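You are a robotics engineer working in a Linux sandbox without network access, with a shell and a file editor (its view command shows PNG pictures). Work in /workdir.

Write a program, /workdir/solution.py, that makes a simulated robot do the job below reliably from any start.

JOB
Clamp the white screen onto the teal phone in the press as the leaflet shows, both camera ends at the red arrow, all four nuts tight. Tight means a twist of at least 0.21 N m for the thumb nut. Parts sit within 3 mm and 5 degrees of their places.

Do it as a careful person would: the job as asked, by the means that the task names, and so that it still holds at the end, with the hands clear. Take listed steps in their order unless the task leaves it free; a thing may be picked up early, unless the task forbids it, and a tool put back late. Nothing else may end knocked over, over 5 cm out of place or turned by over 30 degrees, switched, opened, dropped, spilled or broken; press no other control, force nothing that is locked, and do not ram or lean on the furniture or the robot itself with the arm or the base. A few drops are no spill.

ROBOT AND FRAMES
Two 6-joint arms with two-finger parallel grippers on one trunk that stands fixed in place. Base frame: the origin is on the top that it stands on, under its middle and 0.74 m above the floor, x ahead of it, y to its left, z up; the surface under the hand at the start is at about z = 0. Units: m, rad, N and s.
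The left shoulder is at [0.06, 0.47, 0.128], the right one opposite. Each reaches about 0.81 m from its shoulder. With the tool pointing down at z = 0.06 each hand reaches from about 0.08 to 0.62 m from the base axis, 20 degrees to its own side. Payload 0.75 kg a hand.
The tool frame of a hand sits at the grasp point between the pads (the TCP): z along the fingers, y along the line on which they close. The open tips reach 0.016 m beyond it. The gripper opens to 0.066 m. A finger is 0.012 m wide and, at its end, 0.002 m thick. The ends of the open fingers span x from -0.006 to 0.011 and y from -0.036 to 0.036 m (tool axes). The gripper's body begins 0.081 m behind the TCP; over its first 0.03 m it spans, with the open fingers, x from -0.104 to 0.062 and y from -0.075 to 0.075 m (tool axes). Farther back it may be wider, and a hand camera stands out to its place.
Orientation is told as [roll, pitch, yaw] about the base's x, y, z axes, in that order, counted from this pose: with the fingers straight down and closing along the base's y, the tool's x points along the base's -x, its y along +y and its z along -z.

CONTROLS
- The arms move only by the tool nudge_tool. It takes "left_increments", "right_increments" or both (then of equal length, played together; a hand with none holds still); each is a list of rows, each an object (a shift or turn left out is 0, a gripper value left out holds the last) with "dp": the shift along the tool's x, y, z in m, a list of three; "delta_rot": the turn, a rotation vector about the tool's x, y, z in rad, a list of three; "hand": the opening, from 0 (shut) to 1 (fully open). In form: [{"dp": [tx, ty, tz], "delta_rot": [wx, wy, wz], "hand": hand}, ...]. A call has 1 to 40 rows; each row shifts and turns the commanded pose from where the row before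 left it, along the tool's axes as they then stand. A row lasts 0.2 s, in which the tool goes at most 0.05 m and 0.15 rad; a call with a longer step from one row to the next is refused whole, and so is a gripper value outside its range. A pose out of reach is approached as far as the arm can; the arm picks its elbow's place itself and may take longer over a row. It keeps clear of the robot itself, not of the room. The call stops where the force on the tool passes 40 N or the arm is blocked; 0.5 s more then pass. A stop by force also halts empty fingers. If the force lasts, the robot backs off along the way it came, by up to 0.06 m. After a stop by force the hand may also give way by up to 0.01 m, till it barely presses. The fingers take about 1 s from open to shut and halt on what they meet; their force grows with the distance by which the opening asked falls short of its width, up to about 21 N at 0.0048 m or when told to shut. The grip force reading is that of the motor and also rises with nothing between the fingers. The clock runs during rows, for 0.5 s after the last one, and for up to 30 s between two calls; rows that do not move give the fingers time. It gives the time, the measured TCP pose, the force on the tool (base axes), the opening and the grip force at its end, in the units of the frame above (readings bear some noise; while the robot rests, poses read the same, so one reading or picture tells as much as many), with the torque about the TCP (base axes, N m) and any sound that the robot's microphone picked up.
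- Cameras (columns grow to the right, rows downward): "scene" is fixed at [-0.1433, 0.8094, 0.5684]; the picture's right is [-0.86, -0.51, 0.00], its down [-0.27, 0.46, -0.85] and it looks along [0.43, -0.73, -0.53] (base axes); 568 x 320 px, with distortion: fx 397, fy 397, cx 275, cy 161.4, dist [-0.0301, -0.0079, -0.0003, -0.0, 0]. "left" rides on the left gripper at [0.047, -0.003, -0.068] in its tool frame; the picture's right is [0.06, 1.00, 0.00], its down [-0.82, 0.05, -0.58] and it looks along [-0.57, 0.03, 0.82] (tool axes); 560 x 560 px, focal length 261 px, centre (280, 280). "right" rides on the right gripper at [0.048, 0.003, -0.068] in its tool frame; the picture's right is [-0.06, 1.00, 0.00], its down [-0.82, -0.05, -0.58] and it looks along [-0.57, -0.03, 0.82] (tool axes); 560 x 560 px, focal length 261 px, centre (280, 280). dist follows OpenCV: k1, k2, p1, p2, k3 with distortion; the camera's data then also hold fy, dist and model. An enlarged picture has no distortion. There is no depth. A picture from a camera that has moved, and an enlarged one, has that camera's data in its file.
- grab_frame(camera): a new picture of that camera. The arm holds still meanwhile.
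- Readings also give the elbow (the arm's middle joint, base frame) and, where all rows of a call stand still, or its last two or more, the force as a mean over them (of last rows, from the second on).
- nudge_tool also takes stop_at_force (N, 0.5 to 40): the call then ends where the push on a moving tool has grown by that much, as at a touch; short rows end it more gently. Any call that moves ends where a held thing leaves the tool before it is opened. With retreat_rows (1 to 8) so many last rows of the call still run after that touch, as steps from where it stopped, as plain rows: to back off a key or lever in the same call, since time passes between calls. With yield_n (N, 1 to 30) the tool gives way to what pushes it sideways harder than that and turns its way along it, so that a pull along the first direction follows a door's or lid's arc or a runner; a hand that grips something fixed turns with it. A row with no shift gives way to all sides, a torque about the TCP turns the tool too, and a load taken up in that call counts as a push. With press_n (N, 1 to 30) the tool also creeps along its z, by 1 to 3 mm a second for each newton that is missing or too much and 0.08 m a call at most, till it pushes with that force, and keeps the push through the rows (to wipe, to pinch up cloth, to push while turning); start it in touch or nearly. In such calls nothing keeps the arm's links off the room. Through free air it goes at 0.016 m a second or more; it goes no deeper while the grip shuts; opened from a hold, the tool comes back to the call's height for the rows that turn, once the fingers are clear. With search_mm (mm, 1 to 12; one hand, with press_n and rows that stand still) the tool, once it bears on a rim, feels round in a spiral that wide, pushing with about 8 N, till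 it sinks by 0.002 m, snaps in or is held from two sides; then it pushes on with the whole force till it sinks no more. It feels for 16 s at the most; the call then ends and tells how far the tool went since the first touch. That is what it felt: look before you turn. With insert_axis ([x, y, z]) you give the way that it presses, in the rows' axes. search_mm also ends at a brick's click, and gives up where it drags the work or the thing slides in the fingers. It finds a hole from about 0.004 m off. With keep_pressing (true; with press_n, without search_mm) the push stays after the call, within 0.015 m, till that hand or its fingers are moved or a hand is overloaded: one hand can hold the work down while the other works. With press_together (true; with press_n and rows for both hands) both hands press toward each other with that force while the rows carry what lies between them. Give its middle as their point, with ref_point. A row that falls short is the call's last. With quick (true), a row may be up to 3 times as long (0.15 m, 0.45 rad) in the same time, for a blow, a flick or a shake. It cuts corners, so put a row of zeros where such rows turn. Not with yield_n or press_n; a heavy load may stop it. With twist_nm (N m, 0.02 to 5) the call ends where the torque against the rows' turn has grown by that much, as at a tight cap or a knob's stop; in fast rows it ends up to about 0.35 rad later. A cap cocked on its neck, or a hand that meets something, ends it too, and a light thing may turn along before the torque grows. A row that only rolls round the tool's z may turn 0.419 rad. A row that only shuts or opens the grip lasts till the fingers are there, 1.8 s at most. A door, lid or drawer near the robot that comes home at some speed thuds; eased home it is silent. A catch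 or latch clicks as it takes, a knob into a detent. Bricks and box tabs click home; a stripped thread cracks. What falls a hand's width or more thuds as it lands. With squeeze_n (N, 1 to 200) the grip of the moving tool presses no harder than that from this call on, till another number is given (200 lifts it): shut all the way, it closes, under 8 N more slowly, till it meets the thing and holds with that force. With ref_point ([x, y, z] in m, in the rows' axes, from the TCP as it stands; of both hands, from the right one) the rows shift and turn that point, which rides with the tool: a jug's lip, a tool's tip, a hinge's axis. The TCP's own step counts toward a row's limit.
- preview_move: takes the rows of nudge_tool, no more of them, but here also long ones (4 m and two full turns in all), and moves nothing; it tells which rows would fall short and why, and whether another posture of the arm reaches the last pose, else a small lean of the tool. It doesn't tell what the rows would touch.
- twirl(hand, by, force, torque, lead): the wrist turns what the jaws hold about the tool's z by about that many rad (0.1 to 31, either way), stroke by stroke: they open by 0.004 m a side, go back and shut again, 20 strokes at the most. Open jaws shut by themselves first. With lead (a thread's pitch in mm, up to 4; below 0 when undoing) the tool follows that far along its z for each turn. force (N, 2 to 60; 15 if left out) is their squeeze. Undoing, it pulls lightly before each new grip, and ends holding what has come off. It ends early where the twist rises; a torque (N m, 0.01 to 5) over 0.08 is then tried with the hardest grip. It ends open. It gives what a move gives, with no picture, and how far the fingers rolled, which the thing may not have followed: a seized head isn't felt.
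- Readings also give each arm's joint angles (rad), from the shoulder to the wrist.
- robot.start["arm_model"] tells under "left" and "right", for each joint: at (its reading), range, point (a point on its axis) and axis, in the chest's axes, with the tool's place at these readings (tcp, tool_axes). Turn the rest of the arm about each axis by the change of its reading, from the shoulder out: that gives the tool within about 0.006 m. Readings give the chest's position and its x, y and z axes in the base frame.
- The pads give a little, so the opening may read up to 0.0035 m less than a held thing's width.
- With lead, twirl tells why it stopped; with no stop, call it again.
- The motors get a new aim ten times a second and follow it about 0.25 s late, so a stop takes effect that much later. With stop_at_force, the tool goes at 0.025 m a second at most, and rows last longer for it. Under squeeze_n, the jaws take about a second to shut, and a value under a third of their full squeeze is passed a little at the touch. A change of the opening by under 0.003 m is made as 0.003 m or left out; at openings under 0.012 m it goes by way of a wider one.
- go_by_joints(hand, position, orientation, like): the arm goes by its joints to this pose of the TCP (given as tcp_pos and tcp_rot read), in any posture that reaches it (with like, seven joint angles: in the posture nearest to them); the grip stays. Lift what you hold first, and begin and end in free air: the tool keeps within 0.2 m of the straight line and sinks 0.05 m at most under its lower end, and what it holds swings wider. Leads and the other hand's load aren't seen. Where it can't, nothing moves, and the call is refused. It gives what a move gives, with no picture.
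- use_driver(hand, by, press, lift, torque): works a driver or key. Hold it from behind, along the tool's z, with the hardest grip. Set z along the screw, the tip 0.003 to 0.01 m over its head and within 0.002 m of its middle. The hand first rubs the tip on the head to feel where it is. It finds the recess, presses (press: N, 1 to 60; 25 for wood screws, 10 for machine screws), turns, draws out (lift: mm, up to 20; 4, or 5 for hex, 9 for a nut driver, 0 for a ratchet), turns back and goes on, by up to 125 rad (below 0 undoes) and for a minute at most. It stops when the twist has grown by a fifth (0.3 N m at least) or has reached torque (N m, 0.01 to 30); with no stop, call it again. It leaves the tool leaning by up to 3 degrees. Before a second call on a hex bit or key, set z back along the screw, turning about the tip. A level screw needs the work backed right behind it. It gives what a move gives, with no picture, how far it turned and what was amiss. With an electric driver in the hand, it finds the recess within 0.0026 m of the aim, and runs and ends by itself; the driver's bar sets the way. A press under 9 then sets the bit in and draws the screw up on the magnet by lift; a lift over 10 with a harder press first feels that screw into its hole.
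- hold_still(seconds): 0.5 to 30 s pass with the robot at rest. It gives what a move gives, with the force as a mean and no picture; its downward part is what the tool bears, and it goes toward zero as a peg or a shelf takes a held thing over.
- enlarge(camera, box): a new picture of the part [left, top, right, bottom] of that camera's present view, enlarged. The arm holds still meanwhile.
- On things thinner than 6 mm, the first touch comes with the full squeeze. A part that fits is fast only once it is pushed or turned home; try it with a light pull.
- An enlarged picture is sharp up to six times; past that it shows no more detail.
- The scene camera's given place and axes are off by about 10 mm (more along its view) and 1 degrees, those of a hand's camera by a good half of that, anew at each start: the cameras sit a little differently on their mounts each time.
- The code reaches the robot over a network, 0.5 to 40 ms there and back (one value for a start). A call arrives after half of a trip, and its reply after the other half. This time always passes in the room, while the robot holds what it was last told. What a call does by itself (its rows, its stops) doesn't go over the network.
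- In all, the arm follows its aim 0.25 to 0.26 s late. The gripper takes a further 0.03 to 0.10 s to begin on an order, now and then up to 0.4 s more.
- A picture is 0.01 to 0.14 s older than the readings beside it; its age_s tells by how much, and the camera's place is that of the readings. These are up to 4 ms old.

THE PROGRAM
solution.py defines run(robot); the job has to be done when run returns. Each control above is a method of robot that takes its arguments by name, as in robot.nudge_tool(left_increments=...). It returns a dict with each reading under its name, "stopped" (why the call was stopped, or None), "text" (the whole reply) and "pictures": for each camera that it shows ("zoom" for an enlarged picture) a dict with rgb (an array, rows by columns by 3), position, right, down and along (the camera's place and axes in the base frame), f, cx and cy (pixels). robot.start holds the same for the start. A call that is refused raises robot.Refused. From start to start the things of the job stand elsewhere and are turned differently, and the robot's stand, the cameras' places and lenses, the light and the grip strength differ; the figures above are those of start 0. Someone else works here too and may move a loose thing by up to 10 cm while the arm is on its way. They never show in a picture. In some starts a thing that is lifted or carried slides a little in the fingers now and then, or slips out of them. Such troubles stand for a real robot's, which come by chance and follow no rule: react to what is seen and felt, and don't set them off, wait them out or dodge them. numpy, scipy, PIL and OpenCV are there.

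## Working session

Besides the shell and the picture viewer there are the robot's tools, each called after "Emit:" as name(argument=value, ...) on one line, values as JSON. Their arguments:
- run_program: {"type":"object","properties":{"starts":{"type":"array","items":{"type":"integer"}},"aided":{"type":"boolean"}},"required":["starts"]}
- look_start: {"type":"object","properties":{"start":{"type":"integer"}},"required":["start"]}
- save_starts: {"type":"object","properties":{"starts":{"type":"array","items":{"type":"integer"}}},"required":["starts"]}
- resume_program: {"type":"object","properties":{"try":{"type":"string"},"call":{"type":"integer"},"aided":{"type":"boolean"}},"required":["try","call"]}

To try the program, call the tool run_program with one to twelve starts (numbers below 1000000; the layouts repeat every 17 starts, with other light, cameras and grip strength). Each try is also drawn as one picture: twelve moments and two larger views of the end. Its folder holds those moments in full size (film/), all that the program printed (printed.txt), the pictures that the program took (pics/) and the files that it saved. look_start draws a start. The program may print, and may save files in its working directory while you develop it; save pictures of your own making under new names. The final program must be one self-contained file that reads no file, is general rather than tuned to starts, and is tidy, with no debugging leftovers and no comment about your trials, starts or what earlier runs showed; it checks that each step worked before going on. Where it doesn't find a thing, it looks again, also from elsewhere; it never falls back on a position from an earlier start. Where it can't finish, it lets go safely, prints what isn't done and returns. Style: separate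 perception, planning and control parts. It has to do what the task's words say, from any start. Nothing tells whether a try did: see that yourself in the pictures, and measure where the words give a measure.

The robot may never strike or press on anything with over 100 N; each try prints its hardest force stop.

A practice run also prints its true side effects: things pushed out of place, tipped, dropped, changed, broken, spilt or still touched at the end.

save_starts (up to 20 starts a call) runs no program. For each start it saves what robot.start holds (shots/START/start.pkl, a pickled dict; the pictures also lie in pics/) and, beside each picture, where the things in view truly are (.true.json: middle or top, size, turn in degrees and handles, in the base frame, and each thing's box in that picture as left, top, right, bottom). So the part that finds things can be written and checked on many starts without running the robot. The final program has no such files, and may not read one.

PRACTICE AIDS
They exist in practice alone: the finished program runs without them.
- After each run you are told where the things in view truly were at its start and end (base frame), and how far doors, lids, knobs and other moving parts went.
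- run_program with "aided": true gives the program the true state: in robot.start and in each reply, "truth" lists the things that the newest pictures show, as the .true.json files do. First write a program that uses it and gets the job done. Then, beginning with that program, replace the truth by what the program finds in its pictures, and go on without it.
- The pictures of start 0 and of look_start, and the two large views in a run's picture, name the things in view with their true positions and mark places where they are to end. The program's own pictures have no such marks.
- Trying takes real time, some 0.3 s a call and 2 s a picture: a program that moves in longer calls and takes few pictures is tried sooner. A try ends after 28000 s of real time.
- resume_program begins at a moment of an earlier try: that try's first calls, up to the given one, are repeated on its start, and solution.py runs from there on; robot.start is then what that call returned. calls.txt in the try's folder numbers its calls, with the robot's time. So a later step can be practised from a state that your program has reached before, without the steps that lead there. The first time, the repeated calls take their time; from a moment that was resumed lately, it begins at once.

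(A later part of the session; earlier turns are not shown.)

```bash
cd /workdir && cat src/a_geometry.py src/b_things.py
```

```text
"""Loads the screen press as its leaflet shows and tightens the four thumb nuts.

The file has five parts: geometry, the things of the job, perception, planning and control,
followed by the job itself. Lengths are in millimetres and angles in radians; a pose is a
4 x 4 matrix, and a twist is a shift followed by a rotation vector.
"""
import itertools
import time
from dataclasses import dataclass, field

import cv2
import numpy as np
from scipy.spatial import ConvexHull
from scipy.spatial.transform import Rotation

inv = np.linalg.inv
norm = np.linalg.norm


class Trouble(Exception):
    """A step did not work out."""


# ======================================================================================
# Geometry
# ======================================================================================

def rot_y(angle):
    c, s = np.cos(angle), np.sin(angle)
    return np.array([[c, 0, s], [0, 1, 0], [-s, 0, c]])


def rot_z(angle):
    c, s = np.cos(angle), np.sin(angle)
    return np.array([[c, -s, 0], [s, c, 0], [0, 0, 1]])


def pose(position=(0, 0, 0), rotation=None):
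    result = np.eye(4)
    result[:3, 3] = position
    if rotation is not None:
        result[:3, :3] = rotation
    return result


def level_pose(x, y, z=0.0, yaw=0.0):
    return pose((x, y, z), rot_z(yaw))


def from_twist(twist):
    return pose(twist[:3], cv2.Rodrigues(np.asarray(twist[3:], float))[0])


def to_twist(matrix):
    return np.r_[matrix[:3, 3], Rotation.from_matrix(matrix[:3, :3]).as_rotvec()]


def transform(matrix, points):
    return np.asarray(points) @ matrix[:3, :3].T + matrix[:3, 3]


def shifted(matrix, offset):
    return pose(matrix[:3, 3] + offset, matrix[:3, :3])


def raised(matrix, height):
    return shifted(matrix, (0, 0, height))


def yaw_of(matrix):
    return np.arctan2(matrix[1, 0], matrix[0, 0])


def tilt_of(matrix):
    return np.arccos(np.clip(matrix[2, 2], -1, 1))


def wrap(angle, period=2 * np.pi):
    return (angle + period / 2) % period - period / 2


def circle(radius, count, centre=(0, 0)):
    angles = np.arange(count) * 2 * np.pi / count
    return np.c_[np.cos(angles), np.sin(angles)] * radius + centre


def rectangle(x0, x1, y0, y1):
    return np.array([[x1, y1], [x0, y1], [x0, y0], [x1, y0]], float)


def rounded_rectangle(half_x, half_y, radius):
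    return np.array([[sx * (half_x - radius) + radius * np.cos(a),
                      sy * (half_y - radius) + radius * np.sin(a)]
                     for k, (sx, sy) in enumerate(CORNERS)
                     for a in np.linspace(k, k + 1, 4) * np.pi / 2])


CORNERS = ((1, 1), (-1, 1), (-1, -1), (1, -1))
FINGERS_DOWN = np.diag([-1.0, 1.0, -1.0])


def tool_axes(yaw, tilt=0.0):
    """The tool pointing down and facing `yaw`, with its tips swung ahead by `tilt`."""
    return rot_z(yaw) @ rot_y(-tilt) @ FINGERS_DOWN


class Linkage:
    """The nominal kinematics of one arm, with the elbow up and the wrist unflipped."""

    UPPER_ARM, ELBOW_BEND, FOREARM, HAND = 305.85, 0.19595, 300.0, 199.7
    LOW = np.array([-3.054, -1.815, 0.035, -3.054, -1.83, -3.054])
    HIGH = np.array([3.054, 1.22, 3.1, 3.054, 2.199, 3.054])

    def __init__(self, shoulder):
        self.shoulder = np.asarray(shoulder, float)

    def points(self, q):
        """The elbow, the wrist centre and the tool's pose."""
        waist = rot_z(q[0])
        forearm = waist @ rot_y(q[1] + q[2])
        tool = forearm @ rot_z(q[3]) @ rot_y(q[4]) @ rot_z(q[5])
        elbow = self.shoulder + self.UPPER_ARM * (waist @ rot_y(q[1] + self.ELBOW_BEND))[:, 2]
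        wrist = elbow + self.FOREARM * forearm[:, 2]
        return elbow, wrist, pose(wrist + self.HAND * tool[:, 2], tool)

    def forward(self, q):
        return self.points(q)[2]

    def inverse(self, tool):
        """The joint angles for a tool pose, or None when it is out of reach."""
        wrist = tool[:3, 3] - self.HAND * tool[:3, 2] - self.shoulder
        a, b = self.UPPER_ARM, self.FOREARM
        cosine = (wrist @ wrist - a * a - b * b) / (2 * a * b)
        if abs(cosine) > 1:
            return None
        bend = np.arccos(cosine)
        waist = np.arctan2(wrist[1], wrist[0])
        lean = (np.arctan2(np.hypot(*wrist[:2]), wrist[2])
                - np.arctan2(b * np.sin(bend), a + b * np.cos(bend)))
        rest = (rot_z(waist) @ rot_y(lean + bend)).T @ tool[:3, :3]
        return np.array([waist, lean - self.ELBOW_BEND, bend + self.ELBOW_BEND,
                         np.arctan2(rest[1, 2], rest[0, 2]), tilt_of(rest),
                         np.arctan2(rest[2, 1], -rest[2, 0])])

    def gravity_torques(self, q):
        """What the arm's weight puts on the shoulder, elbow and two wrist joints, in N m."""
        elbow, wrist, tool = self.points(q)
        centres = np.array([0.3 * self.shoulder + 0.7 * elbow, 0.45 * elbow + 0.55 * wrist,
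                            wrist + 90 * tool[:3, 2]])
        weights = np.outer([0.008, 0.008, 0.009], [0, 0, -1])
        forearm = rot_z(q[0]) @ rot_y(q[1] + q[2])
        joints = ((self.shoulder, forearm[:, 1], 0), (elbow, forearm[:, 1], 1),
                  (wrist, forearm[:, 2], 2), (wrist, (forearm @ rot_z(q[3]))[:, 1], 2))
        return np.array([np.cross(centres[k:] - point, weights[k:]).sum(0) @ axis
                         for point, axis, k in joints])


# ======================================================================================
# The things of the job: what they look like and where they belong
# ======================================================================================

OTHER, TABLE, LIGHT, SLATE, BLACK, BLUE, CYAN, TEAL, RED, YELLOW, HIDDEN = range(11)

BASE_TOP, STUD_TOP, STUD_RADIUS = 17.5, 56.0, 3.95
STUD = np.array([86.1, 46.05])
POCKET, POCKET_DEPTH = np.array([58.35, 25.35]), 5.6
BLOCK_HEIGHT, SLEEVE_HEIGHT, NUT_HEIGHT, PLATE_THICKNESS = 24.0, 21.0, 15.0, 8.0
REST_HEIGHT = 11.0


class Shape:
    """A rigid thing as edges, patches of colour and convex solids, in its own frame."""

    def __init__(self):
        self.edges = np.zeros((0, 6))
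        self.patches = np.zeros((0, 3))
        self.colours = np.zeros(0, int)
        self.rods = []
        self.solids = []
        self.corners = np.zeros((0, 3))

    def line(self, start, end, count, margin=0.1):
        start, way = np.array(start, float), np.subtract(end, start)
        points = start + np.outer(np.linspace(margin, 1 - margin, count), way)
        self.edges = np.r_[self.edges, np.c_[points, np.tile(way / norm(way), (count, 1))]]

    def loop(self, outline, z, count, margin=0.15):
        for start, end in zip(outline, np.roll(outline, 1, 0)):
            self.line((*start, z), (*end, z), count, margin)

    def border(self, x0, x1, y0, y1, z, radius, counts):
        """The straight stretches of a rectangle with rounded corners."""
        for y in (y0, y1):
            self.line((x0 + radius, y, z), (x1 - radius, y, z), counts[0], 0.02)
        for x in (x0, x1):
            self.line((x, y0 + radius, z), (x, y1 - radius, z), counts[1], 0.02)

    def ring(self, radius, z, count, centre=(0, 0)):
        unit = circle(1, count)
        self.edges = np.r_[self.edges, np.c_[unit * radius + centre, np.full(count, z),
                                             -unit[:, 1], unit[:, 0], np.zeros(count)]]

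    def rod(self, radius, z0, z1, count, centre=(0, 0)):
        """An upright cylinder, whose two outlines depend on where it is seen from."""
        self.rods.append((np.array(centre, float), radius, np.linspace(z0, z1, count)))

    def paint(self, colour, places, z):
        places = np.reshape(places, (-1, 2))
        self.patches = np.r_[self.patches, np.c_[places, np.full(len(places), z)]]
        self.colours = np.r_[self.colours, np.full(len(places), colour)]

    def solid(self, corners):
        planes = ConvexHull(corners).equations
        self.solids.append(planes[np.unique(planes.round(5), axis=0, return_index=True)[1]])
        self.corners = np.r_[self.corners, corners]

    def prism(self, outline, z0, z1):
        self.solid([(*point, z) for point in outline for z in (z0, z1)])

    def edges_from(self, eye):
        rows = [self.edges]
        for centre, radius, heights in self.rods:
            way = eye[:2] - centre
            half = np.arccos(radius / max(norm(way), radius))
            for angle in np.arctan2(way[1], way[0]) + np.array([half, -half]):
                x, y = centre + radius * np.array([np.cos(angle), np.sin(angle)])
                rows.append([(x, y, z, 0, 0, 1) for z in heights])
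        return np.vstack(rows)

    def hides(self, eye, points, margin):
        """Which points the solids, grown by `margin`, hide from the eye."""
        hidden = np.zeros(len(points), bool)
        for planes in self.solids:
            near = planes[:, :3] @ eye + planes[:, 3] - margin
            far = points @ planes[:, :3].T + planes[:, 3] - margin
            cut = near / np.where(abs(near - far) < 1e-9, 1e-9, near - far)
            enter = np.where((near > 0) & (far <= 0), cut, 0).max(1)
            leave = np.where((near <= 0) & (far > 0), cut, 1).min(1)
            hidden |= (enter < leave) & ~((near > 0) & (far > 0)).any(1)
        return hidden

    def distance(self, points):
        """A lower bound on each point's distance from the solids, negative inside."""
        return np.min([(points @ planes[:, :3].T + planes[:, 3]).max(1)
                       for planes in self.solids], axis=0)


def grid(xs, ys):
    return np.array(list(itertools.product(xs, ys)), float)


def stud_shape():
    shape = Shape()
    shape.ring(3.0, STUD_TOP, 20)
    shape.rod(STUD_RADIUS, STUD_TOP - 8, STUD_TOP - 1.5, 8)
    shape.prism(circle(STUD_RADIUS, 12), BASE_TOP, STUD_TOP - 1)
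    return shape


def base_shape():
    shape = Shape()
    shape.border(-102, 102, -64, 64, BASE_TOP, 7, (36, 22))
    half = 12.35
    inner, outer = POCKET - half, POCKET + half
    for corner in CORNERS:
        pocket = rectangle(-half, half, -half, half) + POCKET * corner
        shape.loop(pocket, BASE_TOP, 6)
        shape.loop(pocket, BASE_TOP - POCKET_DEPTH, 4, 0.2)
        shape.rod(STUD_RADIUS, BASE_TOP + 5, STUD_TOP - 4, 6, STUD * corner)
        shape.ring(3.0, STUD_TOP, 8, STUD * corner)
        shape.prism(circle(STUD_RADIUS, 8, STUD * corner), BASE_TOP, STUD_TOP - 1)
    shape.loop([(-98.7, 0), (-79.85, 13.65), (-79.85, -13.65)], BASE_TOP, 7)
    shape.prism(rounded_rectangle(102, 64, 7), 0, BASE_TOP - POCKET_DEPTH)
    for strip in ((-102, 102, outer[1], 64), (-102, 102, -64, -outer[1]),
                  (-102, 102, -inner[1], inner[1]), (-102, -outer[0], -64, 64),
                  (outer[0], 102, -64, 64), (-inner[0], inner[0], -64, 64)):
        shape.prism(rectangle(*strip), 0, BASE_TOP)
    shape.paint(SLATE, grid(np.linspace(-68, 68, 7), (-59, -43, 0, 43, 59)), BASE_TOP)
    shape.paint(SLATE, grid((-96, -78, 78, 96), (-28, 28)), BASE_TOP)
    shape.paint(SLATE, grid((80, 88, 96), (-6, 6)), BASE_TOP)
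    shape.paint(RED, [(-83, -6), (-83, -2), (-83, 2), (-83, 6), (-87, -3.5), (-87, 0),
                      (-87, 3.5), (-91, 0)], BASE_TOP)
    return shape


def block_shape():
    shape = Shape()
    half, wall, lip, foot = 12.0, 3.95, 6.35, 0.7
    top, floor, bevel = BLOCK_HEIGHT, 5.55, BLOCK_HEIGHT - 2.4
    shape.loop([(half, half), (-half, half), (-half, lip), (lip, lip), (lip, -half),
                (half, -half)], top, 6)
    for z in (bevel, floor):
        shape.line((-half, wall, z), (wall, wall, z), 6)
        shape.line((wall, -half, z), (wall, wall, z), 6)
    shape.line((-half, -half, floor), (wall, -half, floor), 6)
    shape.line((-half, -half, floor), (-half, wall, floor), 6)
    for x, y, z0, z1 in ((half, half, foot, top), (-half, half, foot, top),
                         (half, -half, foot, top), (-half, wall, floor, bevel),
                         (wall, -half, floor, bevel)):
        shape.line((x, y, z0), (x, y, z1), 6, 0.15)
    shape.line((-half, -half, foot), (-half, -half, floor), 2, 0.3)
    shape.loop(rectangle(-half, half, -half, half), foot, 7)
    shape.prism(rectangle(-half, half, -half, half), 0, floor)
    profile = ((half, 0), (half, top), (lip, top), (wall, bevel), (wall, 0))
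    shape.solid([(u, side, z) for u, z in profile for side in (-half, half)])
    shape.solid([(side, u, z) for u, z in profile for side in (-half, half)])
    shape.paint(BLUE, [(9, t) for t in (-9, -3, 3, 9)] + [(t, 9) for t in (-9, -3, 3)], top)
    shape.paint(BLUE, grid((-9, -4, 1), (-9, -4, 1)), floor)
    for z in (4, 12, 20):
        shape.paint(BLUE, [(half, -8), (half, 8), (-8, half), (8, half), (-half, 8),
                           (8, -half)], z)
    return shape


def sleeve_shape():
    shape = Shape()
    for z in (0, SLEEVE_HEIGHT):
        shape.ring(8.95, z, 30)
        shape.ring(4.5, z, 18)
        shape.paint(LIGHT, circle(6.7, 10), z)
    shape.rod(8.95, 2, SLEEVE_HEIGHT - 2, 9)
    shape.prism(circle(8.95, 30), 0, SLEEVE_HEIGHT)
    return shape


def nut_shape():
    shape = Shape()
    for z in (4.93, NUT_HEIGHT):
        shape.loop(circle(14, 12), z, 4, 0.2)
    shape.ring(4.29, NUT_HEIGHT, 18)
    shape.prism(circle(14, 12), 4.93, NUT_HEIGHT)
    shape.prism(circle(7, 12), 0, 4.93)
    shape.paint(YELLOW, np.r_[circle(11.5, 12), circle(7, 6)], NUT_HEIGHT)
    return shape


def plate_shape():
    shape = Shape()
    top = PLATE_THICKNESS
    shape.border(-100, 100, -60, 60, top, 3, (36, 22))
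    shape.border(-100, 100, -60, 60, 0, 3, (18, 11))
    for corner in CORNERS:
        shape.ring(4.9, top, 12, STUD * corner)
    shape.prism(rectangle(-100, 100, -60, 60), 0, top)
    shape.prism(rectangle(-25, 25, -7.5, 7.5), top, 40)
    shape.paint(LIGHT, grid(np.linspace(-70, 70, 6), (-54, -34, 34, 54)), top)
    shape.paint(LIGHT, grid((-94, -74, -54, 54, 74, 94), (-22, 0, 22)), top)
    shape.paint(BLACK, grid(np.linspace(-18, 18, 6), (-2, 2)), 40)
    return shape


def flat_shape(thickness, colour=None):
    shape = Shape()
    shape.border(-62, 62, -29, 29, thickness, 7.3, (24, 14))
    shape.border(-62, 62, -29, 29, 0, 7.3, (12, 7))
    shape.prism(rounded_rectangle(62, 29, 7.3), 0, thickness)
    if colour is not None:
        shape.paint(colour, grid(np.linspace(-57, 57, 9), (-25, -9, 9, 25)), thickness)
    return shape


def phone_shape():
    top = 6.5
    shape = flat_shape(top)
    shape.border(-23.3, 44.8, -22.5, 14.5, top, 3, (14, 8))
    shape.paint(BLACK, grid(np.linspace(-19, 40, 6), (-18, -4, 10)), top)
    shape.paint(TEAL, grid((-44, -37, -30), (-17, -6, 6, 17)), top)
    shape.paint(YELLOW, grid((51.5,), (-12, -6, 0, 6, 12)), top)
    return shape


def bezel_shape():
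    top = 2.0
    shape = Shape()
    shape.border(-62, 62, -29, 29, top, 7.3, (20, 12))
    shape.border(-62, 62, -29, 29, 0, 7.3, (20, 12))
    for z in (0, top):
        shape.border(-59, 59, -26, 26, z, 5, (14, 8))
    for strip in ((-58, 58, 26, 29), (-58, 58, -29, -26), (59, 62, -25, 25),
                  (-62, -59, -25, 25)):
        shape.prism(rectangle(*strip), 0, top)
    shape.paint(BLACK, grid(np.linspace(-52, 52, 10), (-27.5, 27.5)), top)
    shape.paint(BLACK, grid((-60.5, 60.5), np.linspace(-19, 19, 6)), top)
    return shape


def screen_shape():
    top = 3.0
    shape = flat_shape(top)
    shape.border(-48, 52, -26, 26, top, 2, (18, 12))
    shape.paint(BLACK, grid(np.linspace(-26, 46, 5), (-20, 0, 20)), top)
    shape.paint(LIGHT, grid((57,), np.linspace(-20, 20, 7)), top)
    shape.paint(LIGHT, grid((-50.5, -59), (-20, -10, 10, 20)), top)
    shape.paint(RED, grid((-44, -38), (15, 22)), top)
    return shape


FINGER_TIP, PAD_CENTRE = 16.13, 2.3


def finger_corners(gap, side):
    """The corners of one finger's hull in the tool frame, from the tip backward."""
    sections = ((0, -2.54, 7.13, 0, 2.25), (38, -16.3, 14.8, 3.85, 18.7),
                (75, -30, 32, 7.6, 28))
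    return np.array([(x, side * (gap / 2 + y), FINGER_TIP - back)
                     for back, x0, x1, y0, y1 in sections for x in (x0, x1) for y in (y0, y1)])


def fingers_shape(gap):
    """The outlines that the two fingers show to their hand's camera."""
    shape = Shape()
    for side in (1, -1):
        mirror, shift = np.array([1, side, 1]), np.array([0, gap / 2, FINGER_TIP])
        back, front, outer = shift + [[-2.54, 0.02, 0], [7.13, 0.08, 0], [7.13, 2.245, 0]]
        for start, end, count in ((back, back + 52 * np.array([-0.363, 0.101, -1]), 20),
                                  (back, front, 8),
                                  (outer, outer + 37 * np.array([0.202, 0.434, -1]), 16)):
            shape.line(start * mirror, end * mirror, count)
        for depth in (2, 6, 10, 14):
            shape.paint(BLACK, [(x, side * (gap / 2 + 0.1 * depth)) for x in (0, 5)],
                        FINGER_TIP - depth)
    return shape


@dataclass(eq=False)
class Kind:
    """One sort of thing.

    `period` is the turn after which it looks the same (0 for a round thing), `anchor` a point
    on its top with the colour seen there, `ground` the colour and `rest` the height of what it
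    lies on at first.
    """
    name: str
    shape: Shape
    period: float
    anchor: tuple
    ground: int = TABLE
    rest: float = 0.0

    def __post_init__(self):
        self.low, self.high = self.shape.corners.min(0), self.shape.corners.max(0)
        self.radius = norm(self.shape.corners[:, :2], axis=1).max()
        self.height = self.high[2]


TURN = 2 * np.pi
BASE = Kind("press base", base_shape(), TURN, ((0, 0, BASE_TOP), SLATE))
BLOCK = Kind("corner block", block_shape(), TURN, ((0, 0, 12), BLUE))
PAD = Kind("silicone pad", flat_shape(4.0, RED), TURN / 2, ((0, 0, 4), RED), CYAN, REST_HEIGHT)
PHONE = Kind("phone", phone_shape(), TURN, ((-37, 0, 6.5), TEAL), CYAN, REST_HEIGHT)
BEZEL = Kind("bezel", bezel_shape(), TURN / 2, ((0, 27.5, 2), BLACK), CYAN, REST_HEIGHT)
SCREEN = Kind("screen", screen_shape(), TURN, ((-41, 18, 3), RED), CYAN, REST_HEIGHT)
CUSHION = Kind("cushion", flat_shape(6.0, YELLOW), TURN / 2, ((0, 0, 6), YELLOW), CYAN,
               REST_HEIGHT)
SLEEVE = Kind("sleeve", sleeve_shape(), 0.0, ((6.7, 0, SLEEVE_HEIGHT), LIGHT))
PLATE = Kind("pressure plate", plate_shape(), TURN / 2, ((0, 0, 40), BLACK))
NUT = Kind("thumb nut", nut_shape(), TURN / 12, ((9, 0, NUT_HEIGHT), YELLOW))
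FLATS = (PAD, PHONE, BEZEL, SCREEN, CUSHION)
```

```bash
cd /workdir && cat src/c_perception.py
```

```text
# ======================================================================================
# Perception
# ======================================================================================

def log_colours(rgb):
    """Redness, blueness and brightness, which a camera's cast and gain only shift."""
    logs = np.log(cv2.GaussianBlur(rgb.astype(np.float32), (0, 0), 0.7) + 8)
    return np.dstack([logs[..., 0] - logs[..., 1], logs[..., 2] - logs[..., 1], logs[..., 1]])


def label_colours(relative):
    """Names each pixel's colour, given relative to that of the table."""
    red, blue, bright = np.moveaxis(relative, -1, 0)
    rules = ((RED, (red > 0.5) & (blue > -0.4)),
             (YELLOW, (blue < -0.3) | ((blue < -0.15) & (bright > 0.25))),
             (BLUE, (blue > 0.52) & (blue > 0.25 - 0.4 * red)),
             (SLATE, (abs(red + 0.2) < 0.11) & (abs(blue - 0.3) < 0.085) & (abs(bright + 0.65) < 0.5)),
             (BLACK, (bright < -0.8) & (red > -0.85)),
             (CYAN, red < -1.45),
             (TEAL, (red < -0.6) & (blue < 0.45)),
             (TABLE, (abs(red) < 0.07) & (abs(blue + 0.02) < 0.075) & (bright > -0.8)),
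             (LIGHT, (abs(red + 0.05) < 0.1) & (abs(blue - 0.14) < 0.1) & (bright > -0.75)))
    return np.select([rule for _, rule in rules], [label for label, _ in rules], OTHER)


class View:
    """One picture of a hand camera, with the joint angles and finger gap it was taken at."""

    def __init__(self, picture, side, q, gap):
        self.rgb, self.side, self.q, self.gap = picture["rgb"], side, q, gap
        self.focal = picture["f"]
        self.centre = np.array([picture["cx"], picture["cy"]]) - 0.5
        self.size = np.array(self.rgb.shape[1::-1])
        self.image = self.labels = self.blocked = None
        self.levels = []

    def prepare(self, table_colour, mount=None):
        """Works out colours and edges; given the camera's mount, the fingers are blanked."""
        relative = log_colours(self.rgb) - table_colour
        self.labels = label_colours(relative)
        fingers = np.zeros(self.labels.shape, np.uint8)
        if mount is not None:
            for side in (1, -1):
                corners = transform(inv(mount), finger_corners(self.gap, side))
                corners[:, 2] = corners[:, 2].clip(8)
                cv2.fillConvexPoly(fingers, cv2.convexHull(self.project(corners).astype("i4")), 1)
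            reach = 2 * int(self.focal / 60) + 1
            fingers = cv2.dilate(fingers, np.ones((reach, reach))) & (relative[..., 2] < -0.8)
            fingers &= self.labels == BLACK
            fingers = cv2.dilate(cv2.morphologyEx(fingers, cv2.MORPH_OPEN, np.ones((3, 3))),
                                 np.ones((7, 7)))
        self.blocked = fingers > 0
        self.labels[self.blocked] = HIDDEN
        self.image = cv2.GaussianBlur(16 * np.sqrt(self.rgb.astype(np.float32) + 4), (0, 0), 0.7)
        gx, gy = (cv2.Sobel(self.image, -1, *order, scale=1 / 8) for order in ((1, 0), (0, 1)))
        gain = ~self.blocked / ((gx * gx + gy * gy).sum(2) + 20)
        layers = [(gx * gx - gy * gy).sum(2) * gain, (2 * gx * gy).sum(2) * gain]
        layers += [np.where(self.blocked, 0.35, self.labels == label) for label in range(HIDDEN)]
        stack = np.dstack(layers).astype(np.float32)
        self.levels = []
        for _ in range(6):
            level = cv2.copyMakeBorder(cv2.GaussianBlur(stack, (0, 0), 0.8), 1, 1, 1, 1,
                                       cv2.BORDER_CONSTANT)
            level[[0, -1], :, 2:] = level[:, [0, -1], 2:] = 0.3
            self.levels.append(level)
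            stack = cv2.pyrDown(stack)
            stack[..., :2] *= 1.7
        return self

    def project(self, points):
        return points[..., :2] / np.maximum(points[..., 2:], 1) * self.focal + self.centre

    def rays(self, pixels):
        return np.c_[(pixels - self.centre) / self.focal, np.ones(len(pixels))]

    def shows(self, points):
        """Which points, in the camera's frame, lie in the picture and clear of the fingers."""
        pixels = self.project(points)
        inside = (points[:, 2] > 10) & ((pixels > 3) & (pixels < self.size - 4)).all(1)
        x, y = pixels[inside].round().astype(int).T
        inside[inside] = ~self.blocked[y, x]
        return inside

    def look_up(self, level, poses, points, layers):
        """A layer's values where the points land under each of many poses."""
        pixels = self.project(points @ poses[:, :3, :3].transpose(0, 2, 1) + poses[:, None, :3, 3])
        stack = self.levels[level]
        x, y = ((pixels[..., k] / 2 ** level + 1.5).clip(0, stack.shape[1 - k] - 1).astype(int)
                for k in (0, 1))
        return [stack[y, x, layer] for layer in layers]

    def normals(self, place, edges):
        """The pixels of edge points and the unit normals of the edges there."""
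        points = transform(place, edges[:, :3])
        pixels = self.project(points)
        along = self.project(points + 0.1 * edges[:, 3:] @ place[:3, :3].T) - pixels
        along /= norm(along, axis=1, keepdims=True) + 1e-9
        return pixels, np.c_[-along[:, 1], along[:, 0]]

    def nearest_edges(self, pixels, normals, reach):
        """How far along each normal the likeliest edge lies, and whether there is one."""
        steps = np.arange(-reach - 2, reach + 3)
        along = np.c_[normals[:, 1], -normals[:, 0]]
        profile = 0
        for offset in (-1.5, -0.5, 0.5, 1.5):
            spots = ((pixels + offset * along)[:, None] + steps[:, None] * normals[:, None])
            profile += cv2.remap(self.image, spots.astype(np.float32), None, cv2.INTER_LINEAR,
                                 borderMode=cv2.BORDER_REPLICATE)
        slope = norm(profile[:, 2:] - profile[:, :-2], axis=2) / 14
        before, middle, after = slope[:, :-2], slope[:, 1:-1], slope[:, 2:]
        weight = ((middle >= before) & (middle > after) & (middle > 1.6)) * np.sqrt(
            middle.clip(0, 12)) * np.exp(-(steps[2:-2] / (0.8 * reach + 0.5)) ** 2)
        best = np.arange(len(pixels)), weight.argmax(1)
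        bend = np.minimum(before[best] - 2 * middle[best] + after[best], -1e-6)
        offsets = best[1] - reach + (0.5 * (before[best] - after[best]) / bend).clip(-1, 1)
        return offsets, weight[best] > 0


@dataclass
class Sighting:
    """A thing's pose in a camera's frame, and how well the picture bears it out."""
    place: np.ndarray
    information: np.ndarray
    support: float
    colour: float
    seen: float
    merit: float

    def good(self, least_seen=0.2):
        return self.support > 0.5 and self.colour > 0.55 and self.seen >= least_seen


class Matcher:
    """Finds a shape in a view near an expected pose: first by sampling, then by its edges.

    `screens` lists the shapes that may hide it, each with its pose in the camera's frame.
    """

    def __init__(self, view, shape, screens=()):
        self.view, self.shape = view, shape
        self.screens = [(screen, inv(place)) for screen, place in screens]
        self.random = np.random.default_rng(0)

    def visible(self, place):
        """The edge points and patches in sight, and their share of those facing the camera."""
        eye = inv(place)[:3, 3]
        edges = self.shape.edges_from(eye)
        points = np.r_[edges[:, :3], self.shape.patches]
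        facing = ~self.shape.hides(eye, points, -0.1)
        points = transform(place, points)
        shown = facing & self.view.shows(points)
        for screen, into in self.screens:
            shown[shown] = ~screen.hides(into[:3, 3], transform(into, points[shown]), 1.0)
        count = len(edges)
        return edges[shown[:count]], shown[count:], shown[:count].sum() / facing[:count].sum()

    def jacobian(self, place, points, normals):
        """How far points move along the normals, in pixels, with a twist of the shape."""
        seen = transform(place, points)
        slope = np.c_[normals, -(normals * seen[:, :2]).sum(1) / seen[:, 2]]
        slope = slope * self.view.focal / seen[:, 2:] @ place[:3, :3]
        return np.c_[slope, np.cross(points, slope)]

    def sample(self, place, root, edges, patches):
        """Anneals a crowd of poses over ever sharper maps; returns a few distinct leaders."""
        view = self.view
        edges = edges[::1 + len(edges) // 130]
        pixels, normals = view.normals(place, edges)
        motion = self.jacobian(place, edges[:, :3], normals) @ root
        _, strength, axes = np.linalg.svd(motion / np.sqrt(len(edges)), full_matrices=False)
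        strength = np.maximum(strength, 1e-6)
        root = root @ axes.T
        double = np.c_[normals[:, 0] ** 2 - normals[:, 1] ** 2, 2 * normals.prod(1)]
        coarsest = np.log2(max(1.0, min(strength[0] / 2, norm(np.ptp(pixels, axis=0)) / 24)))
        first = min(int(round(coarsest)), len(view.levels) - 1)
        crowd = np.r_[np.zeros((1, 6)), 1.2 * self.random.standard_normal((2500, 6))]
        for level in (first, *range(first, -1, -1)):
            twists = crowd @ root.T
            poses = np.tile(np.eye(4), (len(crowd), 1, 1))
            poses[:, :3, :3] = Rotation.from_rotvec(twists[:, 3:]).as_matrix()
            poses[:, :3, 3] = twists[:, :3]
            poses = place @ poses
            cosine, sine = view.look_up(level, poses, edges[:, :3], (0, 1))
            score = (cosine * double[:, 0] + sine * double[:, 1]).mean(1)
            if patches.any():
                score += 0.5 * view.look_up(level, poses, self.shape.patches[patches],
                                            [2 + self.shape.colours[patches]])[0].mean(1)
            order = np.argsort(0.004 * (crowd ** 2).sum(1) - score)
            leaders = []
            while len(order) and len(leaders) < 30:
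                leaders.append(order[0])
                apart = norm((crowd[order] - crowd[order[0]]) * strength, axis=1)
                order = order[apart > 0.8 * 2 ** level]
            spread = np.minimum(0.6 * 2 ** level / strength, 0.6)
            best = poses[leaders]
            crowd = np.repeat(crowd[leaders], 40, axis=0)
            jitter = spread * self.random.standard_normal(crowd.shape)
            jitter[::40] = 0
            crowd += jitter
        return best[[k for k in (0, 1, 4, 12) if k < len(best)]]

    def refine(self, place, expected, prior):
        """Pulls the shape's edges onto the picture's, with `prior` holding it to `expected`."""
        view = self.view
        for reach in (4, 3, 2, 2):
            if reach != 3:
                edges, patches, seen = self.visible(place)
            if len(edges) < 12:
                return None
            points = edges[:, :3]
            pixels, normals = view.normals(place, edges)
            offsets, found = view.nearest_edges(pixels, normals, reach)
            targets = pixels + offsets[:, None] * normals
            for _ in range(3):
                misses = ((targets - view.project(transform(place, points))) * normals).sum(1)
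                weights = found / (1 + (misses / (0.4 + 0.15 * reach)) ** 2) ** 2
                weights *= 16 * min(1.0, 30 / len(edges))
                jacobian = self.jacobian(place, points, normals)
                information = jacobian.T @ (jacobian * weights[:, None])
                strayed = to_twist(inv(expected) @ place)
                place = place @ from_twist(np.linalg.solve(
                    information + prior, jacobian.T @ (weights * misses) - prior @ strayed))
        support = np.mean(found & (abs(misses) < 0.7 + view.focal / 2500))
        colour = 1.0
        if patches.sum() > 3:
            x, y = view.project(transform(place, self.shape.patches[patches])).round().T
            shown = view.labels[y.clip(0, view.size[1] - 1).astype(int),
                                x.clip(0, view.size[0] - 1).astype(int)]
            colour = np.mean(shown == self.shape.colours[patches])
        merit = (support + 0.5 * colour) * seen ** 0.15 - 0.004 * strayed @ prior @ strayed
        return Sighting(place, information, support, colour, seen, merit)

    def locate(self, expected, covariance):
        """The best sighting, given the covariance of the twist from the expected pose."""
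        edges, patches, _ = self.visible(expected)
        if len(edges) < 12:
            return None
        covariance = covariance + 1e-9 * np.eye(6)
        starts = self.sample(expected, np.linalg.cholesky(covariance), edges, patches)
        return best_of(self.refine(start, expected, inv(covariance)) for start in starts)


def best_of(sightings):
    return max((s for s in sightings if s is not None), key=lambda s: s.merit, default=None)


def spread(shift, lift, tilt, yaw):
    """The covariance of a twist with these standard deviations."""
    return np.diag(np.square([shift, shift, lift, tilt, tilt, yaw]))


def adjoint(matrix):
    """Carries twists from the frame that `matrix` places into the frame it is placed in."""
    rotation = matrix[:3, :3]
    return np.block([[rotation, np.cross(matrix[:3, 3], rotation.T).T],
                     [np.zeros((3, 3)), rotation]])


def on_plane(camera, rays, height):
    """Where a camera's rays meet a level plane; those that miss it land far away."""
    ways = rays @ camera[:3, :3].T
    return camera[:3, 3] + ways * (height - camera[2, 3]) / np.minimum(ways[:, 2:], -1e-3)


def in_workspace(points):
    return (abs(points[..., 0] - 300) < 420) & (abs(points[..., 1]) < 660)


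def table_colour_of(views, cameras):
    """The table's colour as one camera renders it."""
    samples = []
    for view, camera in zip(views, cameras):
        pixels = grid(range(4, view.size[0], 8), range(4, view.size[1], 8))
        ground = on_plane(camera, view.rays(pixels), 0)
        x, y = pixels[(abs(ground[:, 0] - 250) < 230) & (abs(ground[:, 1]) < 500)].astype(int).T
        colours = log_colours(view.rgb)[y, x]
        samples.append(colours[(colours[:, 2] > np.log(80)) & (abs(colours[:, 0] - 0.05) < 0.2)
                               & (abs(colours[:, 1] + 0.2) < 0.22)])
    return np.median(np.vstack(samples), axis=0)


def guesses(view, camera, kind, height):
    """Level poses at which a view's colours suggest a thing of this kind, with their scores."""
    (anchor, colour), shape = kind.anchor, kind.shape
    step = np.clip(kind.radius / 14, 2.5, 7)
    spots = on_plane(camera, view.rays(np.argwhere(view.labels == colour)[:, ::-1]),
                     height + anchor[2])
    spots = spots[in_workspace(spots) & (norm(spots - camera[:3, 3], axis=1) < 620)]
    spots = np.unique((spots[:, :2] / step).round(), axis=0) * step
    if not len(spots):
        return []
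    count = int(np.clip(kind.period * kind.radius / 8, 1, 72))
    turns = np.array([level_pose(0, 0, height, kind.period * k / count) for k in range(count)])
    poses = np.repeat(turns[None], len(spots), axis=0)
    poses[..., :2, 3] = spots[:, None] - turns[:, :2, :3] @ anchor
    poses = poses.reshape(-1, 4, 4)
    upper = ~shape.hides(np.array([0, 0, 1e4]), shape.patches, -0.1)
    around = rounded_rectangle(*(kind.high[:2] + 9), min(kind.high[1] + 8, 20))
    around = np.r_[around, (around + np.roll(around, 1, 0))[::4] / 2]
    points = np.r_[shape.patches[upper], np.c_[around, np.zeros(len(around))]]
    layers = 2 + np.r_[shape.colours[upper], np.full(len(around), kind.ground)]
    weights = np.r_[np.full(upper.sum(), 0.7 / upper.sum()), np.full(len(around), 0.3 / len(around))]
    level = 1 if kind.radius > 30 else 0
    scores = np.concatenate([view.look_up(level, inv(camera) @ part, points, [layers])[0] @ weights
                             for part in np.array_split(poses, 1 + len(poses) // 8000)])
    order = np.argsort(-scores)
    order = order[scores[order] > 0.45]
    found = []
    while len(order) and len(found) < 6:
        found.append((scores[order[0]], poses[order[0]]))
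        order = order[norm(poses[order, :2, 3] - poses[order[0], :2, 3], axis=1) > kind.high[1] + 8]
    return found


class Calibration:
    """A Kalman filter over where the hands and cameras truly are, and over the press's place.

    Each arm has offsets on its joints, a give under its own weight, a twist of its stand and a
    twist of its camera's mount.
    """

    ARM_SPREAD = np.r_[0.03, 0.02, 0.02, 0.06, 0.06, 0.06, 0.002, 0.003, 0.015, 0.015,
                       5, 5, 4, 0.008, 0.008, 0.01, 4.5, 4.5, 6.5, 0.012, 0.012, 0.012]
    JITTER = spread(0.3, 0.3, 0.0016, 0.0012)

    def __init__(self, linkages, mounts):
        self.linkages, self.mounts = linkages, mounts
        size = len(self.ARM_SPREAD)
        self.slots = {side: slice(3 + k * size, 3 + (k + 1) * size) for k, side in enumerate(mounts)}
        self.state = np.zeros(3 + 2 * size)
        self.covariance = np.diag(np.r_[0, 0, 0, self.ARM_SPREAD, self.ARM_SPREAD] ** 2)

    def _errors(self, side, q, state):
        values = (self.state if state is None else state)[self.slots[side]]
        linkage = self.linkages[side]
        offsets = values[:6] + np.r_[0, values[6:10] * linkage.gravity_torques(q), 0]
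        return offsets, pose(linkage.shoulder) @ from_twist(values[10:16]) @ pose(-linkage.shoulder)

    def tool(self, side, q, state=None):
        offsets, stand = self._errors(side, q, state)
        return stand @ self.linkages[side].forward(q + offsets)

    def joints(self, side, tool):
        """The joint readings at which the tool truly has this pose, or None."""
        _, stand = self._errors(side, np.zeros(6), None)
        q = self.linkages[side].inverse(inv(stand) @ tool)
        return None if q is None else q - self._errors(side, q, None)[0]

    def mount(self, side, state=None):
        values = (self.state if state is None else state)[self.slots[side]]
        return self.mounts[side] @ from_twist(values[16:])

    def camera(self, view, state=None):
        return self.tool(view.side, view.q, state) @ self.mount(view.side, state)

    def press(self, state=None):
        x, y, yaw = (self.state if state is None else state)[:3]
        return level_pose(x, y, 0, yaw)

    def loosen_press(self, shift, yaw, place=None):
        """Allows for the press having moved, to about `place` if that is given."""
        if place is not None:
            self.state[:3] = (*place[:2, 3], yaw_of(place))
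        self.covariance[:3, :3] += np.diag(np.square([shift, shift, yaw]))

    def _linearise(self, predict, state):
        expected = predict(state)
        steps = 1e-5 * np.eye(len(state))
        back = inv(expected)
        return expected, np.array([to_twist(back @ predict(state + s)) for s in steps]).T / 1e-5

    def expect(self, side, predict):
        """A predicted pose in the camera's frame, its covariance, and the part due to jitter."""
        expected, jacobian = self._linearise(predict, self.state)
        carry = adjoint(inv(self.mount(side) @ expected))
        jitter = carry @ self.JITTER @ carry.T
        return expected, jacobian @ self.covariance @ jacobian.T + jitter, jitter

    def learn(self, predict, sighting, jitter):
        noise = inv(sighting.information + 1e-4 * np.eye(6)) + jitter
        state = self.state
        for _ in range(3):
            expected, jacobian = self._linearise(predict, state)
            surprise = to_twist(inv(expected) @ sighting.place) + jacobian @ (state - self.state)
            gain = self.covariance @ jacobian.T @ inv(jacobian @ self.covariance @ jacobian.T + noise)
            state = self.state + gain @ surprise
        keep = np.eye(len(state)) - gain @ jacobian
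        self.state = state
        self.covariance = keep @ self.covariance @ keep.T + gain @ noise @ gain.T
```

```bash
cd /workdir && cat src/d_world.py dev/off.py tmp/c3.py dev/lib0.py
```

```text
@dataclass(eq=False)
class Part:
    """A thing of the job: loose at `place`, or fitted at `seat` in the press's frame."""
    kind: Kind
    place: np.ndarray
    seat: np.ndarray = None
    held: bool = False


class World:
    """What the robot believes about the press and the parts, kept up from pictures."""

    def __init__(self, calibration):
        self.calibration = calibration
        self.table_colours = {}
        self.parts = []
        self.has_press = False

    def prepare(self, view):
        return view.prepare(self.table_colours[view.side], self.calibration.mount(view.side))

    def loose(self, kind=None):
        return [part for part in self.parts if part.seat is None and not part.held
                and kind in (None, part.kind)]

    def place_of(self, part):
        return part.place if part.seat is None else self.calibration.press() @ part.seat

    def things(self, without=()):
        """The kind and pose of everything that stands on the table."""
        things = [(part.kind, self.place_of(part)) for part in self.parts
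                  if not part.held and part not in without]
        if self.has_press and BASE not in without:
            things.append((BASE, self.calibration.press()))
        return things

    def matcher(self, view, shape, without=(), carried=None):
        """A matcher that knows what stands in the way; `carried` is a kind and its pose in the tool."""
        into = inv(self.calibration.camera(view))
        screens = [(kind.shape, into @ place) for kind, place in self.things(without)]
        if carried:
            screens.append((carried[0].shape, inv(self.calibration.mount(view.side)) @ carried[1]))
        return Matcher(view, shape, screens)

    def learn_mount(self, view):
        """Learns where a camera sits on its hand from how it sees the fingers."""
        def predict(state):
            return inv(self.calibration.mount(view.side, state))
        view.prepare(self.table_colours[view.side])
        expected, covariance, _ = self.calibration.expect(view.side, predict)
        sighting = Matcher(view, fingers_shape(view.gap)).locate(expected, covariance)
        if sighting is None or not sighting.good():
            return False
        self.calibration.learn(predict, sighting, spread(0.1, 0.1, 0.002, 0.002))
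        return True

    def sight_press(self, view, carried=None, learn=True, least_support=0.6):
        """The press's pose as this view has it, or None; the calibration learns from it."""
        def predict(state):
            return inv(self.calibration.camera(view, state)) @ self.calibration.press(state)
        expected, covariance, jitter = self.calibration.expect(view.side, predict)
        sighting = self.matcher(view, BASE.shape, [BASE], carried).locate(expected, 2 * covariance)
        if sighting is None or not sighting.good(0.1) or sighting.support < least_support:
            return None
        if learn:
            self.calibration.learn(predict, sighting, jitter)
        return self.calibration.camera(view) @ sighting.place

    def find_press(self, views):
        """Looks for the press anywhere in these views."""
        found = [(score, place, view) for view in views
                 for score, place in guesses(view, self.calibration.camera(view), BASE, 0)]
        before = self.calibration.state.copy(), self.calibration.covariance.copy()
        for _, place, view in sorted(found, key=lambda entry: -entry[0])[:8]:
            camera = self.calibration.camera(view)
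            fixed = inv(place) @ camera
            _, covariance, _ = self.calibration.expect(
                view.side, lambda state: inv(self.calibration.camera(view, state)) @ place)
            matcher = self.matcher(view, BASE.shape, [BASE])
            sighting = best_of(matcher.locate(inv(fixed) @ level_pose(0, 0, 0, turn),
                                              0.3 * covariance + spread(6, 3, 0.01, 0.06))
                               for turn in (0, np.pi))
            if sighting and sighting.good(0.4) and sighting.support > 0.6:
                def predict(state):
                    return inv(self.calibration.camera(view, state)) @ self.calibration.press(state)
                self.calibration.loosen_press(100, 0.5, camera @ sighting.place)
                self.calibration.learn(predict, sighting, self.calibration.expect(view.side, predict)[2])
                self.has_press = True
                return True
        return False

    def sight(self, view, kind, place, covariance, without=(), turns=(0,)):
        """A sighting of a thing near `place`, or of its best turn about its own axis."""
        matcher = self.matcher(view, kind.shape, without)
        expected = inv(self.calibration.camera(view)) @ place
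        sighting = best_of(matcher.locate(expected @ level_pose(0, 0, 0, turn), covariance)
                           for turn in turns)
        return sighting if sighting is not None and sighting.good() else None

    def scan(self, views, kind):
        """The poses of all loose things of a kind that these views show."""
        found = [(score, place, view) for view in views
                 for score, place in guesses(view, self.calibration.camera(view), kind, kind.rest)]
        places = []
        for _, place, view in sorted(found, key=lambda entry: -entry[0])[:24]:
            if any(norm(place[:2, 3] - other[:2, 3]) < kind.high[1] + 12 for other in places):
                continue
            turns = np.arange(4) * np.pi / 2 if kind is BLOCK else (0,)
            sighting = self.sight(view, kind, place, spread(3, 2, 0.012, min(0.25, 6 / kind.radius)),
                                  self.loose(kind), turns)
            if sighting and sighting.seen > 0.5:
                seen = self.calibration.camera(view) @ sighting.place
                places.append(level_pose(*seen[:2, 3], kind.rest, yaw_of(seen)))
        return places
# offline helpers
import pickle,sys,glob
from PIL import Image
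for f in sorted(glob.glob('/workdir/src/*.py')): exec(compile(open(f).read(),f,'exec'))
np.set_printoptions(precision=2,suppress=True,linewidth=170)
LK={'left':Linkage((60,470,128)),'right':Linkage((60,-470,128))}
def rdt(r,a): return pose(np.array(r[a+'_tcp_pos'])*1e3,Rotation.from_euler('xyz',r[a+'_tcp_rot']).as_matrix()@FINGERS_DOWN)
def campose(p):
    u,_,v=np.linalg.svd(np.c_[p['right'],p['down'],p['along']]);return pose(np.array(p['position'])*1e3,u@v)
def mkview(l): a=l['arm'];return View(l['pic'],a,LK[a].inverse(rdt(l['r'],a)),l['r'][a+'_finger_gap']*1e3)
PAL=np.array([(128,0,128),(190,170,120),(255,255,255),(70,90,120),(0,0,0),(0,0,255),(0,220,255),(0,130,110),(255,0,0),(255,220,0),(60,60,60)],np.uint8)
def draw(v,items,S=1,labels=False,screens=()):
    im=cv2.resize(PAL[v.labels] if labels else v.rgb,None,fx=S,fy=S,interpolation=cv2.INTER_CUBIC)
    for sh,T in items:
        e,p,_=Matcher(v,sh,screens).visible(T)
        for pts,c in((e[:,:3],(0,255,0)),(sh.patches[p],(255,0,255))):
            for u in v.project(transform(T,pts)): cv2.circle(im,tuple((((u+.5)*S-.5)*8).astype(int)),7,c,-1,cv2.LINE_AA,3)
    return np.ascontiguousarray(im[::-1,::-1])
def montage(ims,nc,path='/workdir/tmp/a.png',size=None):
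    ims=[cv2.resize(i,(size,size),interpolation=cv2.INTER_AREA) if size else i for i in ims]
    while len(ims)%nc: ims.append(ims[0]*0)
    Image.fromarray(np.vstack([np.hstack(ims[i:i+nc]) for i in range(0,len(ims),nc)])).save(path)
def show(s): return 'None' if s is None else 'sup %.2f col %.2f seen %.2f merit %.2f'%(s.support,s.colour,s.seen,s.merit)
exec(open('/workdir/dev/off.py').read())
NAMES={'press base':BASE,'silicone pad':PAD,'teal phone body':PHONE,'screen bezel':BEZEL,'white touch screen':SCREEN,'yellow cushion':CUSHION,'corner block':BLOCK,'spacer sleeve':SLEEVE,'pressure plate':PLATE,'thumb nut':NUT}
def setup(s):
    log=pickle.load(open(f'runs/014_start{s}/log.pkl','rb'));S=log[-1];V=[mkview(l) for l in log[:10]]
    cal=Calibration(LK,{a:inv(rdt(S,a))@campose(S['pictures'][a]) for a in LK});W=World(cal)
    for a in LK:
        vs=[v for v in V if v.side==a];W.table_colours[a]=table_colour_of(vs,[cal.camera(v) for v in vs])
        for v in vs[:2]: W.learn_mount(v)
    for v in V: W.prepare(v)
    tr={}
    for l in log[:10]+[S]:
        for t in l['truth']: tr[(t['name'],tuple(t['centre']))]=t
    ok=W.find_press(V);u=[W.sight_press(v) is not None for v in V];u=[k or W.sight_press(v) is not None for k,v in zip(u,V)]
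    return W,cal,V,list(tr.values()),ok,u
if __name__=='__main__':
  for s in range(100,108):
    t0=time.time();W,cal,V,tr,ok,u=setup(s);out=[]
    b=[t for t in tr if t['name']=='press base'][0]
    print(s,ok,''.join('x' if k else '.' for k in u),'press err',cal.state[:2]-np.array(b['centre'][:2])*1e3,'%.1f'%np.degrees(wrap(cal.state[2]-np.radians(b['yaw']))),'%.1fs'%(time.time()-t0))
    for nm,kind in list(NAMES.items())[1:]:
        t0=time.time();P=W.scan(V,kind);T=[t for t in tr if t['name']==nm];e=[]
        for p in P:
            d=[norm(p[:2,3]-np.array(t['centre'][:2])*1e3) for t in T];k=np.argmin(d)
            e.append('%.0f/%.0f'%(d[k],np.degrees(wrap(yaw_of(p)-np.radians(T[k]['yaw']),kind.period)) if kind.period else 0) if d[k]<25 else '?%.0f,%.0f'%tuple(p[:2,3]))
        out.append('%s %s %.1fs'%(kind.name.split()[-1],' '.join(e),time.time()-t0))
    print('    ',' | '.join(out))
import numpy as np, pickle, time, cv2
from PIL import Image
from scipy.spatial.transform import Rotation as Rot
np.set_printoptions(precision=4,suppress=True,linewidth=160)
R0=np.diag([-1.,1,-1])
def rv(v): return Rot.from_rotvec(v).as_matrix()
def lg(R): return Rot.from_matrix(R).as_rotvec()
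def mk(R,p):
    T=np.eye(4);T[:3,:3]=R;T[:3,3]=p;return T
def rd(r,s): return mk(Rot.from_euler('xyz',r[s+'_tcp_rot']).as_matrix()@R0,r[s+'_tcp_pos'])
def down(p,yaw=0,pitch=0,roll=0): return mk(Rot.from_euler('xyz',[roll,pitch,yaw]).as_matrix()@R0,p)
class Bot:
    def __init__(s,robot):
        s.robot=robot;s.r=robot.start;s.cmd={a:rd(s.r,a) for a in('left','right')};s.log=[];s.n=0
    def rows(s,a,T,step=0.04,rot=0.14):
        A=s.cmd[a];d=T[:3,3]-A[:3,3];w=lg(A[:3,:3].T@T[:3,:3])
        n=int(max(1,np.ceil(np.linalg.norm(d)/step),np.ceil(np.linalg.norm(w)/rot)))
        return [{'dp':((A[:3,:3]@rv(w*i/n)).T@d/n).tolist(),'delta_rot':(w/n).tolist()} for i in range(n)]
    def go(s,a,T,step=0.04,hand=None,**kw):
        rows=s.rows(a,T,step)
        if hand is not None: rows[0]['hand']=hand
        t=time.time()
        s.r=s.robot.nudge_tool(**{a+'_increments':rows},**kw); s.cmd[a]=T.copy()
        M=rd(s.r,a)
        odd=[l for l in s.r['text'].split('\n') if 'reach' in l or 'stop' in l or 'sound' in l]
        print(a,'go',T[:3,3],'err',(M[:3,3]-T[:3,3])*1e3,np.degrees(lg(M[:3,:3]@T[:3,:3].T)).round(2),'F',s.r[a+'_wrist_force'],'t',s.r['time'],'real %.2f'%(time.time()-t),s.r['stopped'] or '',odd or '')
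        if odd or s.r['stopped']: s.cmd[a]=M
        return s.r
    def hand(s,a,v,**kw):
        s.r=s.robot.nudge_tool(**{a+'_increments':[{'hand':v}]},**kw)
        print(a,'hand',v,s.r[a+'_finger_gap'],s.r[a+'_gripper_force'],s.r['time'])
    def pic(s,a,box=None,tag=''):
        t=time.time()
        r=s.robot.grab_frame(camera=a) if box is None else s.robot.enlarge(camera=a,box=[int(b) for b in box])
        p=r['pictures'][a if box is None else 'zoom']
        s.log.append(dict(pic=p,arm=a,tag=tag,box=box,r={k:v for k,v in s.r.items() if k!='pictures'},truth=r.get('truth'),keys={k:v for k,v in r.items() if k!='pictures'}))
        print('pic',len(s.log)-1,tag,box,'real %.2f'%(time.time()-t))
        return p
    def save(s): pickle.dump(s.log,open('log.pkl','wb'))
def proj(p,X):
    d=np.asarray(X)-p['position'];z=d@p['along']
    return np.stack([p['f']*(d@p['right'])/z+p['cx'],p['f']*(d@p['down'])/z+p['cy']],-1)
def things(r,name): return [t for t in r['truth'] if t['name']==name]
```

View /workdir/start0/pics/000_scene.png

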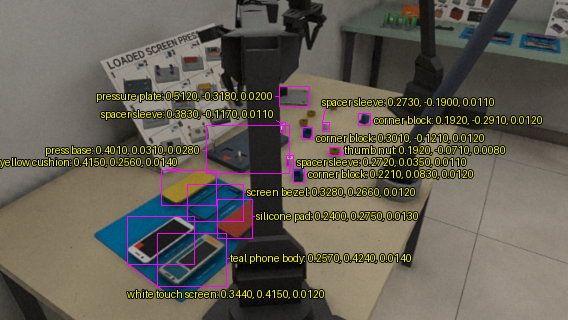

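```bash
cd /workdir && cat tmp/m.py && python tmp/m.py runs/014_start100 5 392 0 1 2 3 4 5 6 7 8 9; ls runs/014_start100; cat dev/e7.py
```

```text
import pickle,sys,numpy as np,cv2
from PIL import Image
log=pickle.load(open(sys.argv[1]+'/log.pkl','rb'))
idx=[int(a) for a in sys.argv[4:]]; nc=int(sys.argv[2]);S=int(sys.argv[3])
ims=[]
for i in idx:
    im=cv2.resize(np.ascontiguousarray(log[i]['pic']['rgb'][::-1,::-1]),(S,S),interpolation=cv2.INTER_AREA)
    cv2.putText(im,str(i),(5,25),0,0.8,(255,0,0),2); ims.append(im)
while len(ims)%nc: ims.append(ims[0]*0)
Image.fromarray(np.vstack([np.hstack(ims[i:i+nc]) for i in range(0,len(ims),nc)])).save('/workdir/tmp/a.png')
calls.txt
film
film.png
log.pkl
out.txt
pics
printed.txt
solution.py
import io,contextlib
def run(robot):
    with contextlib.redirect_stdout(open('out.txt','w')):
        run2(robot)
def run2(robot):
    b=Bot(robot)
    def goj(a,q):
        q0=ik(a,b.cmd[a]);n=int(np.ceil(max(abs(q-q0).max()/0.07,1)));rows=[]
        for i in range(1,n+1):
            T=fk(a,q0+(q-q0)*i/n);rows+=b.rows(a,T,0.045);b.cmd[a]=T
        rows+=[{}]*2
        while rows: b.r=robot.nudge_tool(**{a+'_increments':rows[:40]});rows=rows[40:];print(a,[l for l in b.r['text'].split('\n') if 'reach' in l],b.r['stopped'])
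    def view(a,psi,r,z,tilt,q6=0):
        s=1 if a=='right' else -1;psi=np.radians(psi)*s
        return ik(a,down(SH[a]*[1,1,0]+[r*np.cos(psi),r*np.sin(psi),z],psi+q6,-np.radians(tilt)))
    goj('left',view('left',-5,.25,.22,0))
    for a in('right','left'):
        for v in((50,.38,.25,0),(78,.33,.25,-10),(70,.16,.22,-20),(10,.16,.22,-20),(15,.36,.25,-5)):
            goj(a,view(a,*v));b.pic(a,tag='survey')
        goj(a,view(a,-5,.25,.22,0))
    b.log.append(robot.start);b.save()
```

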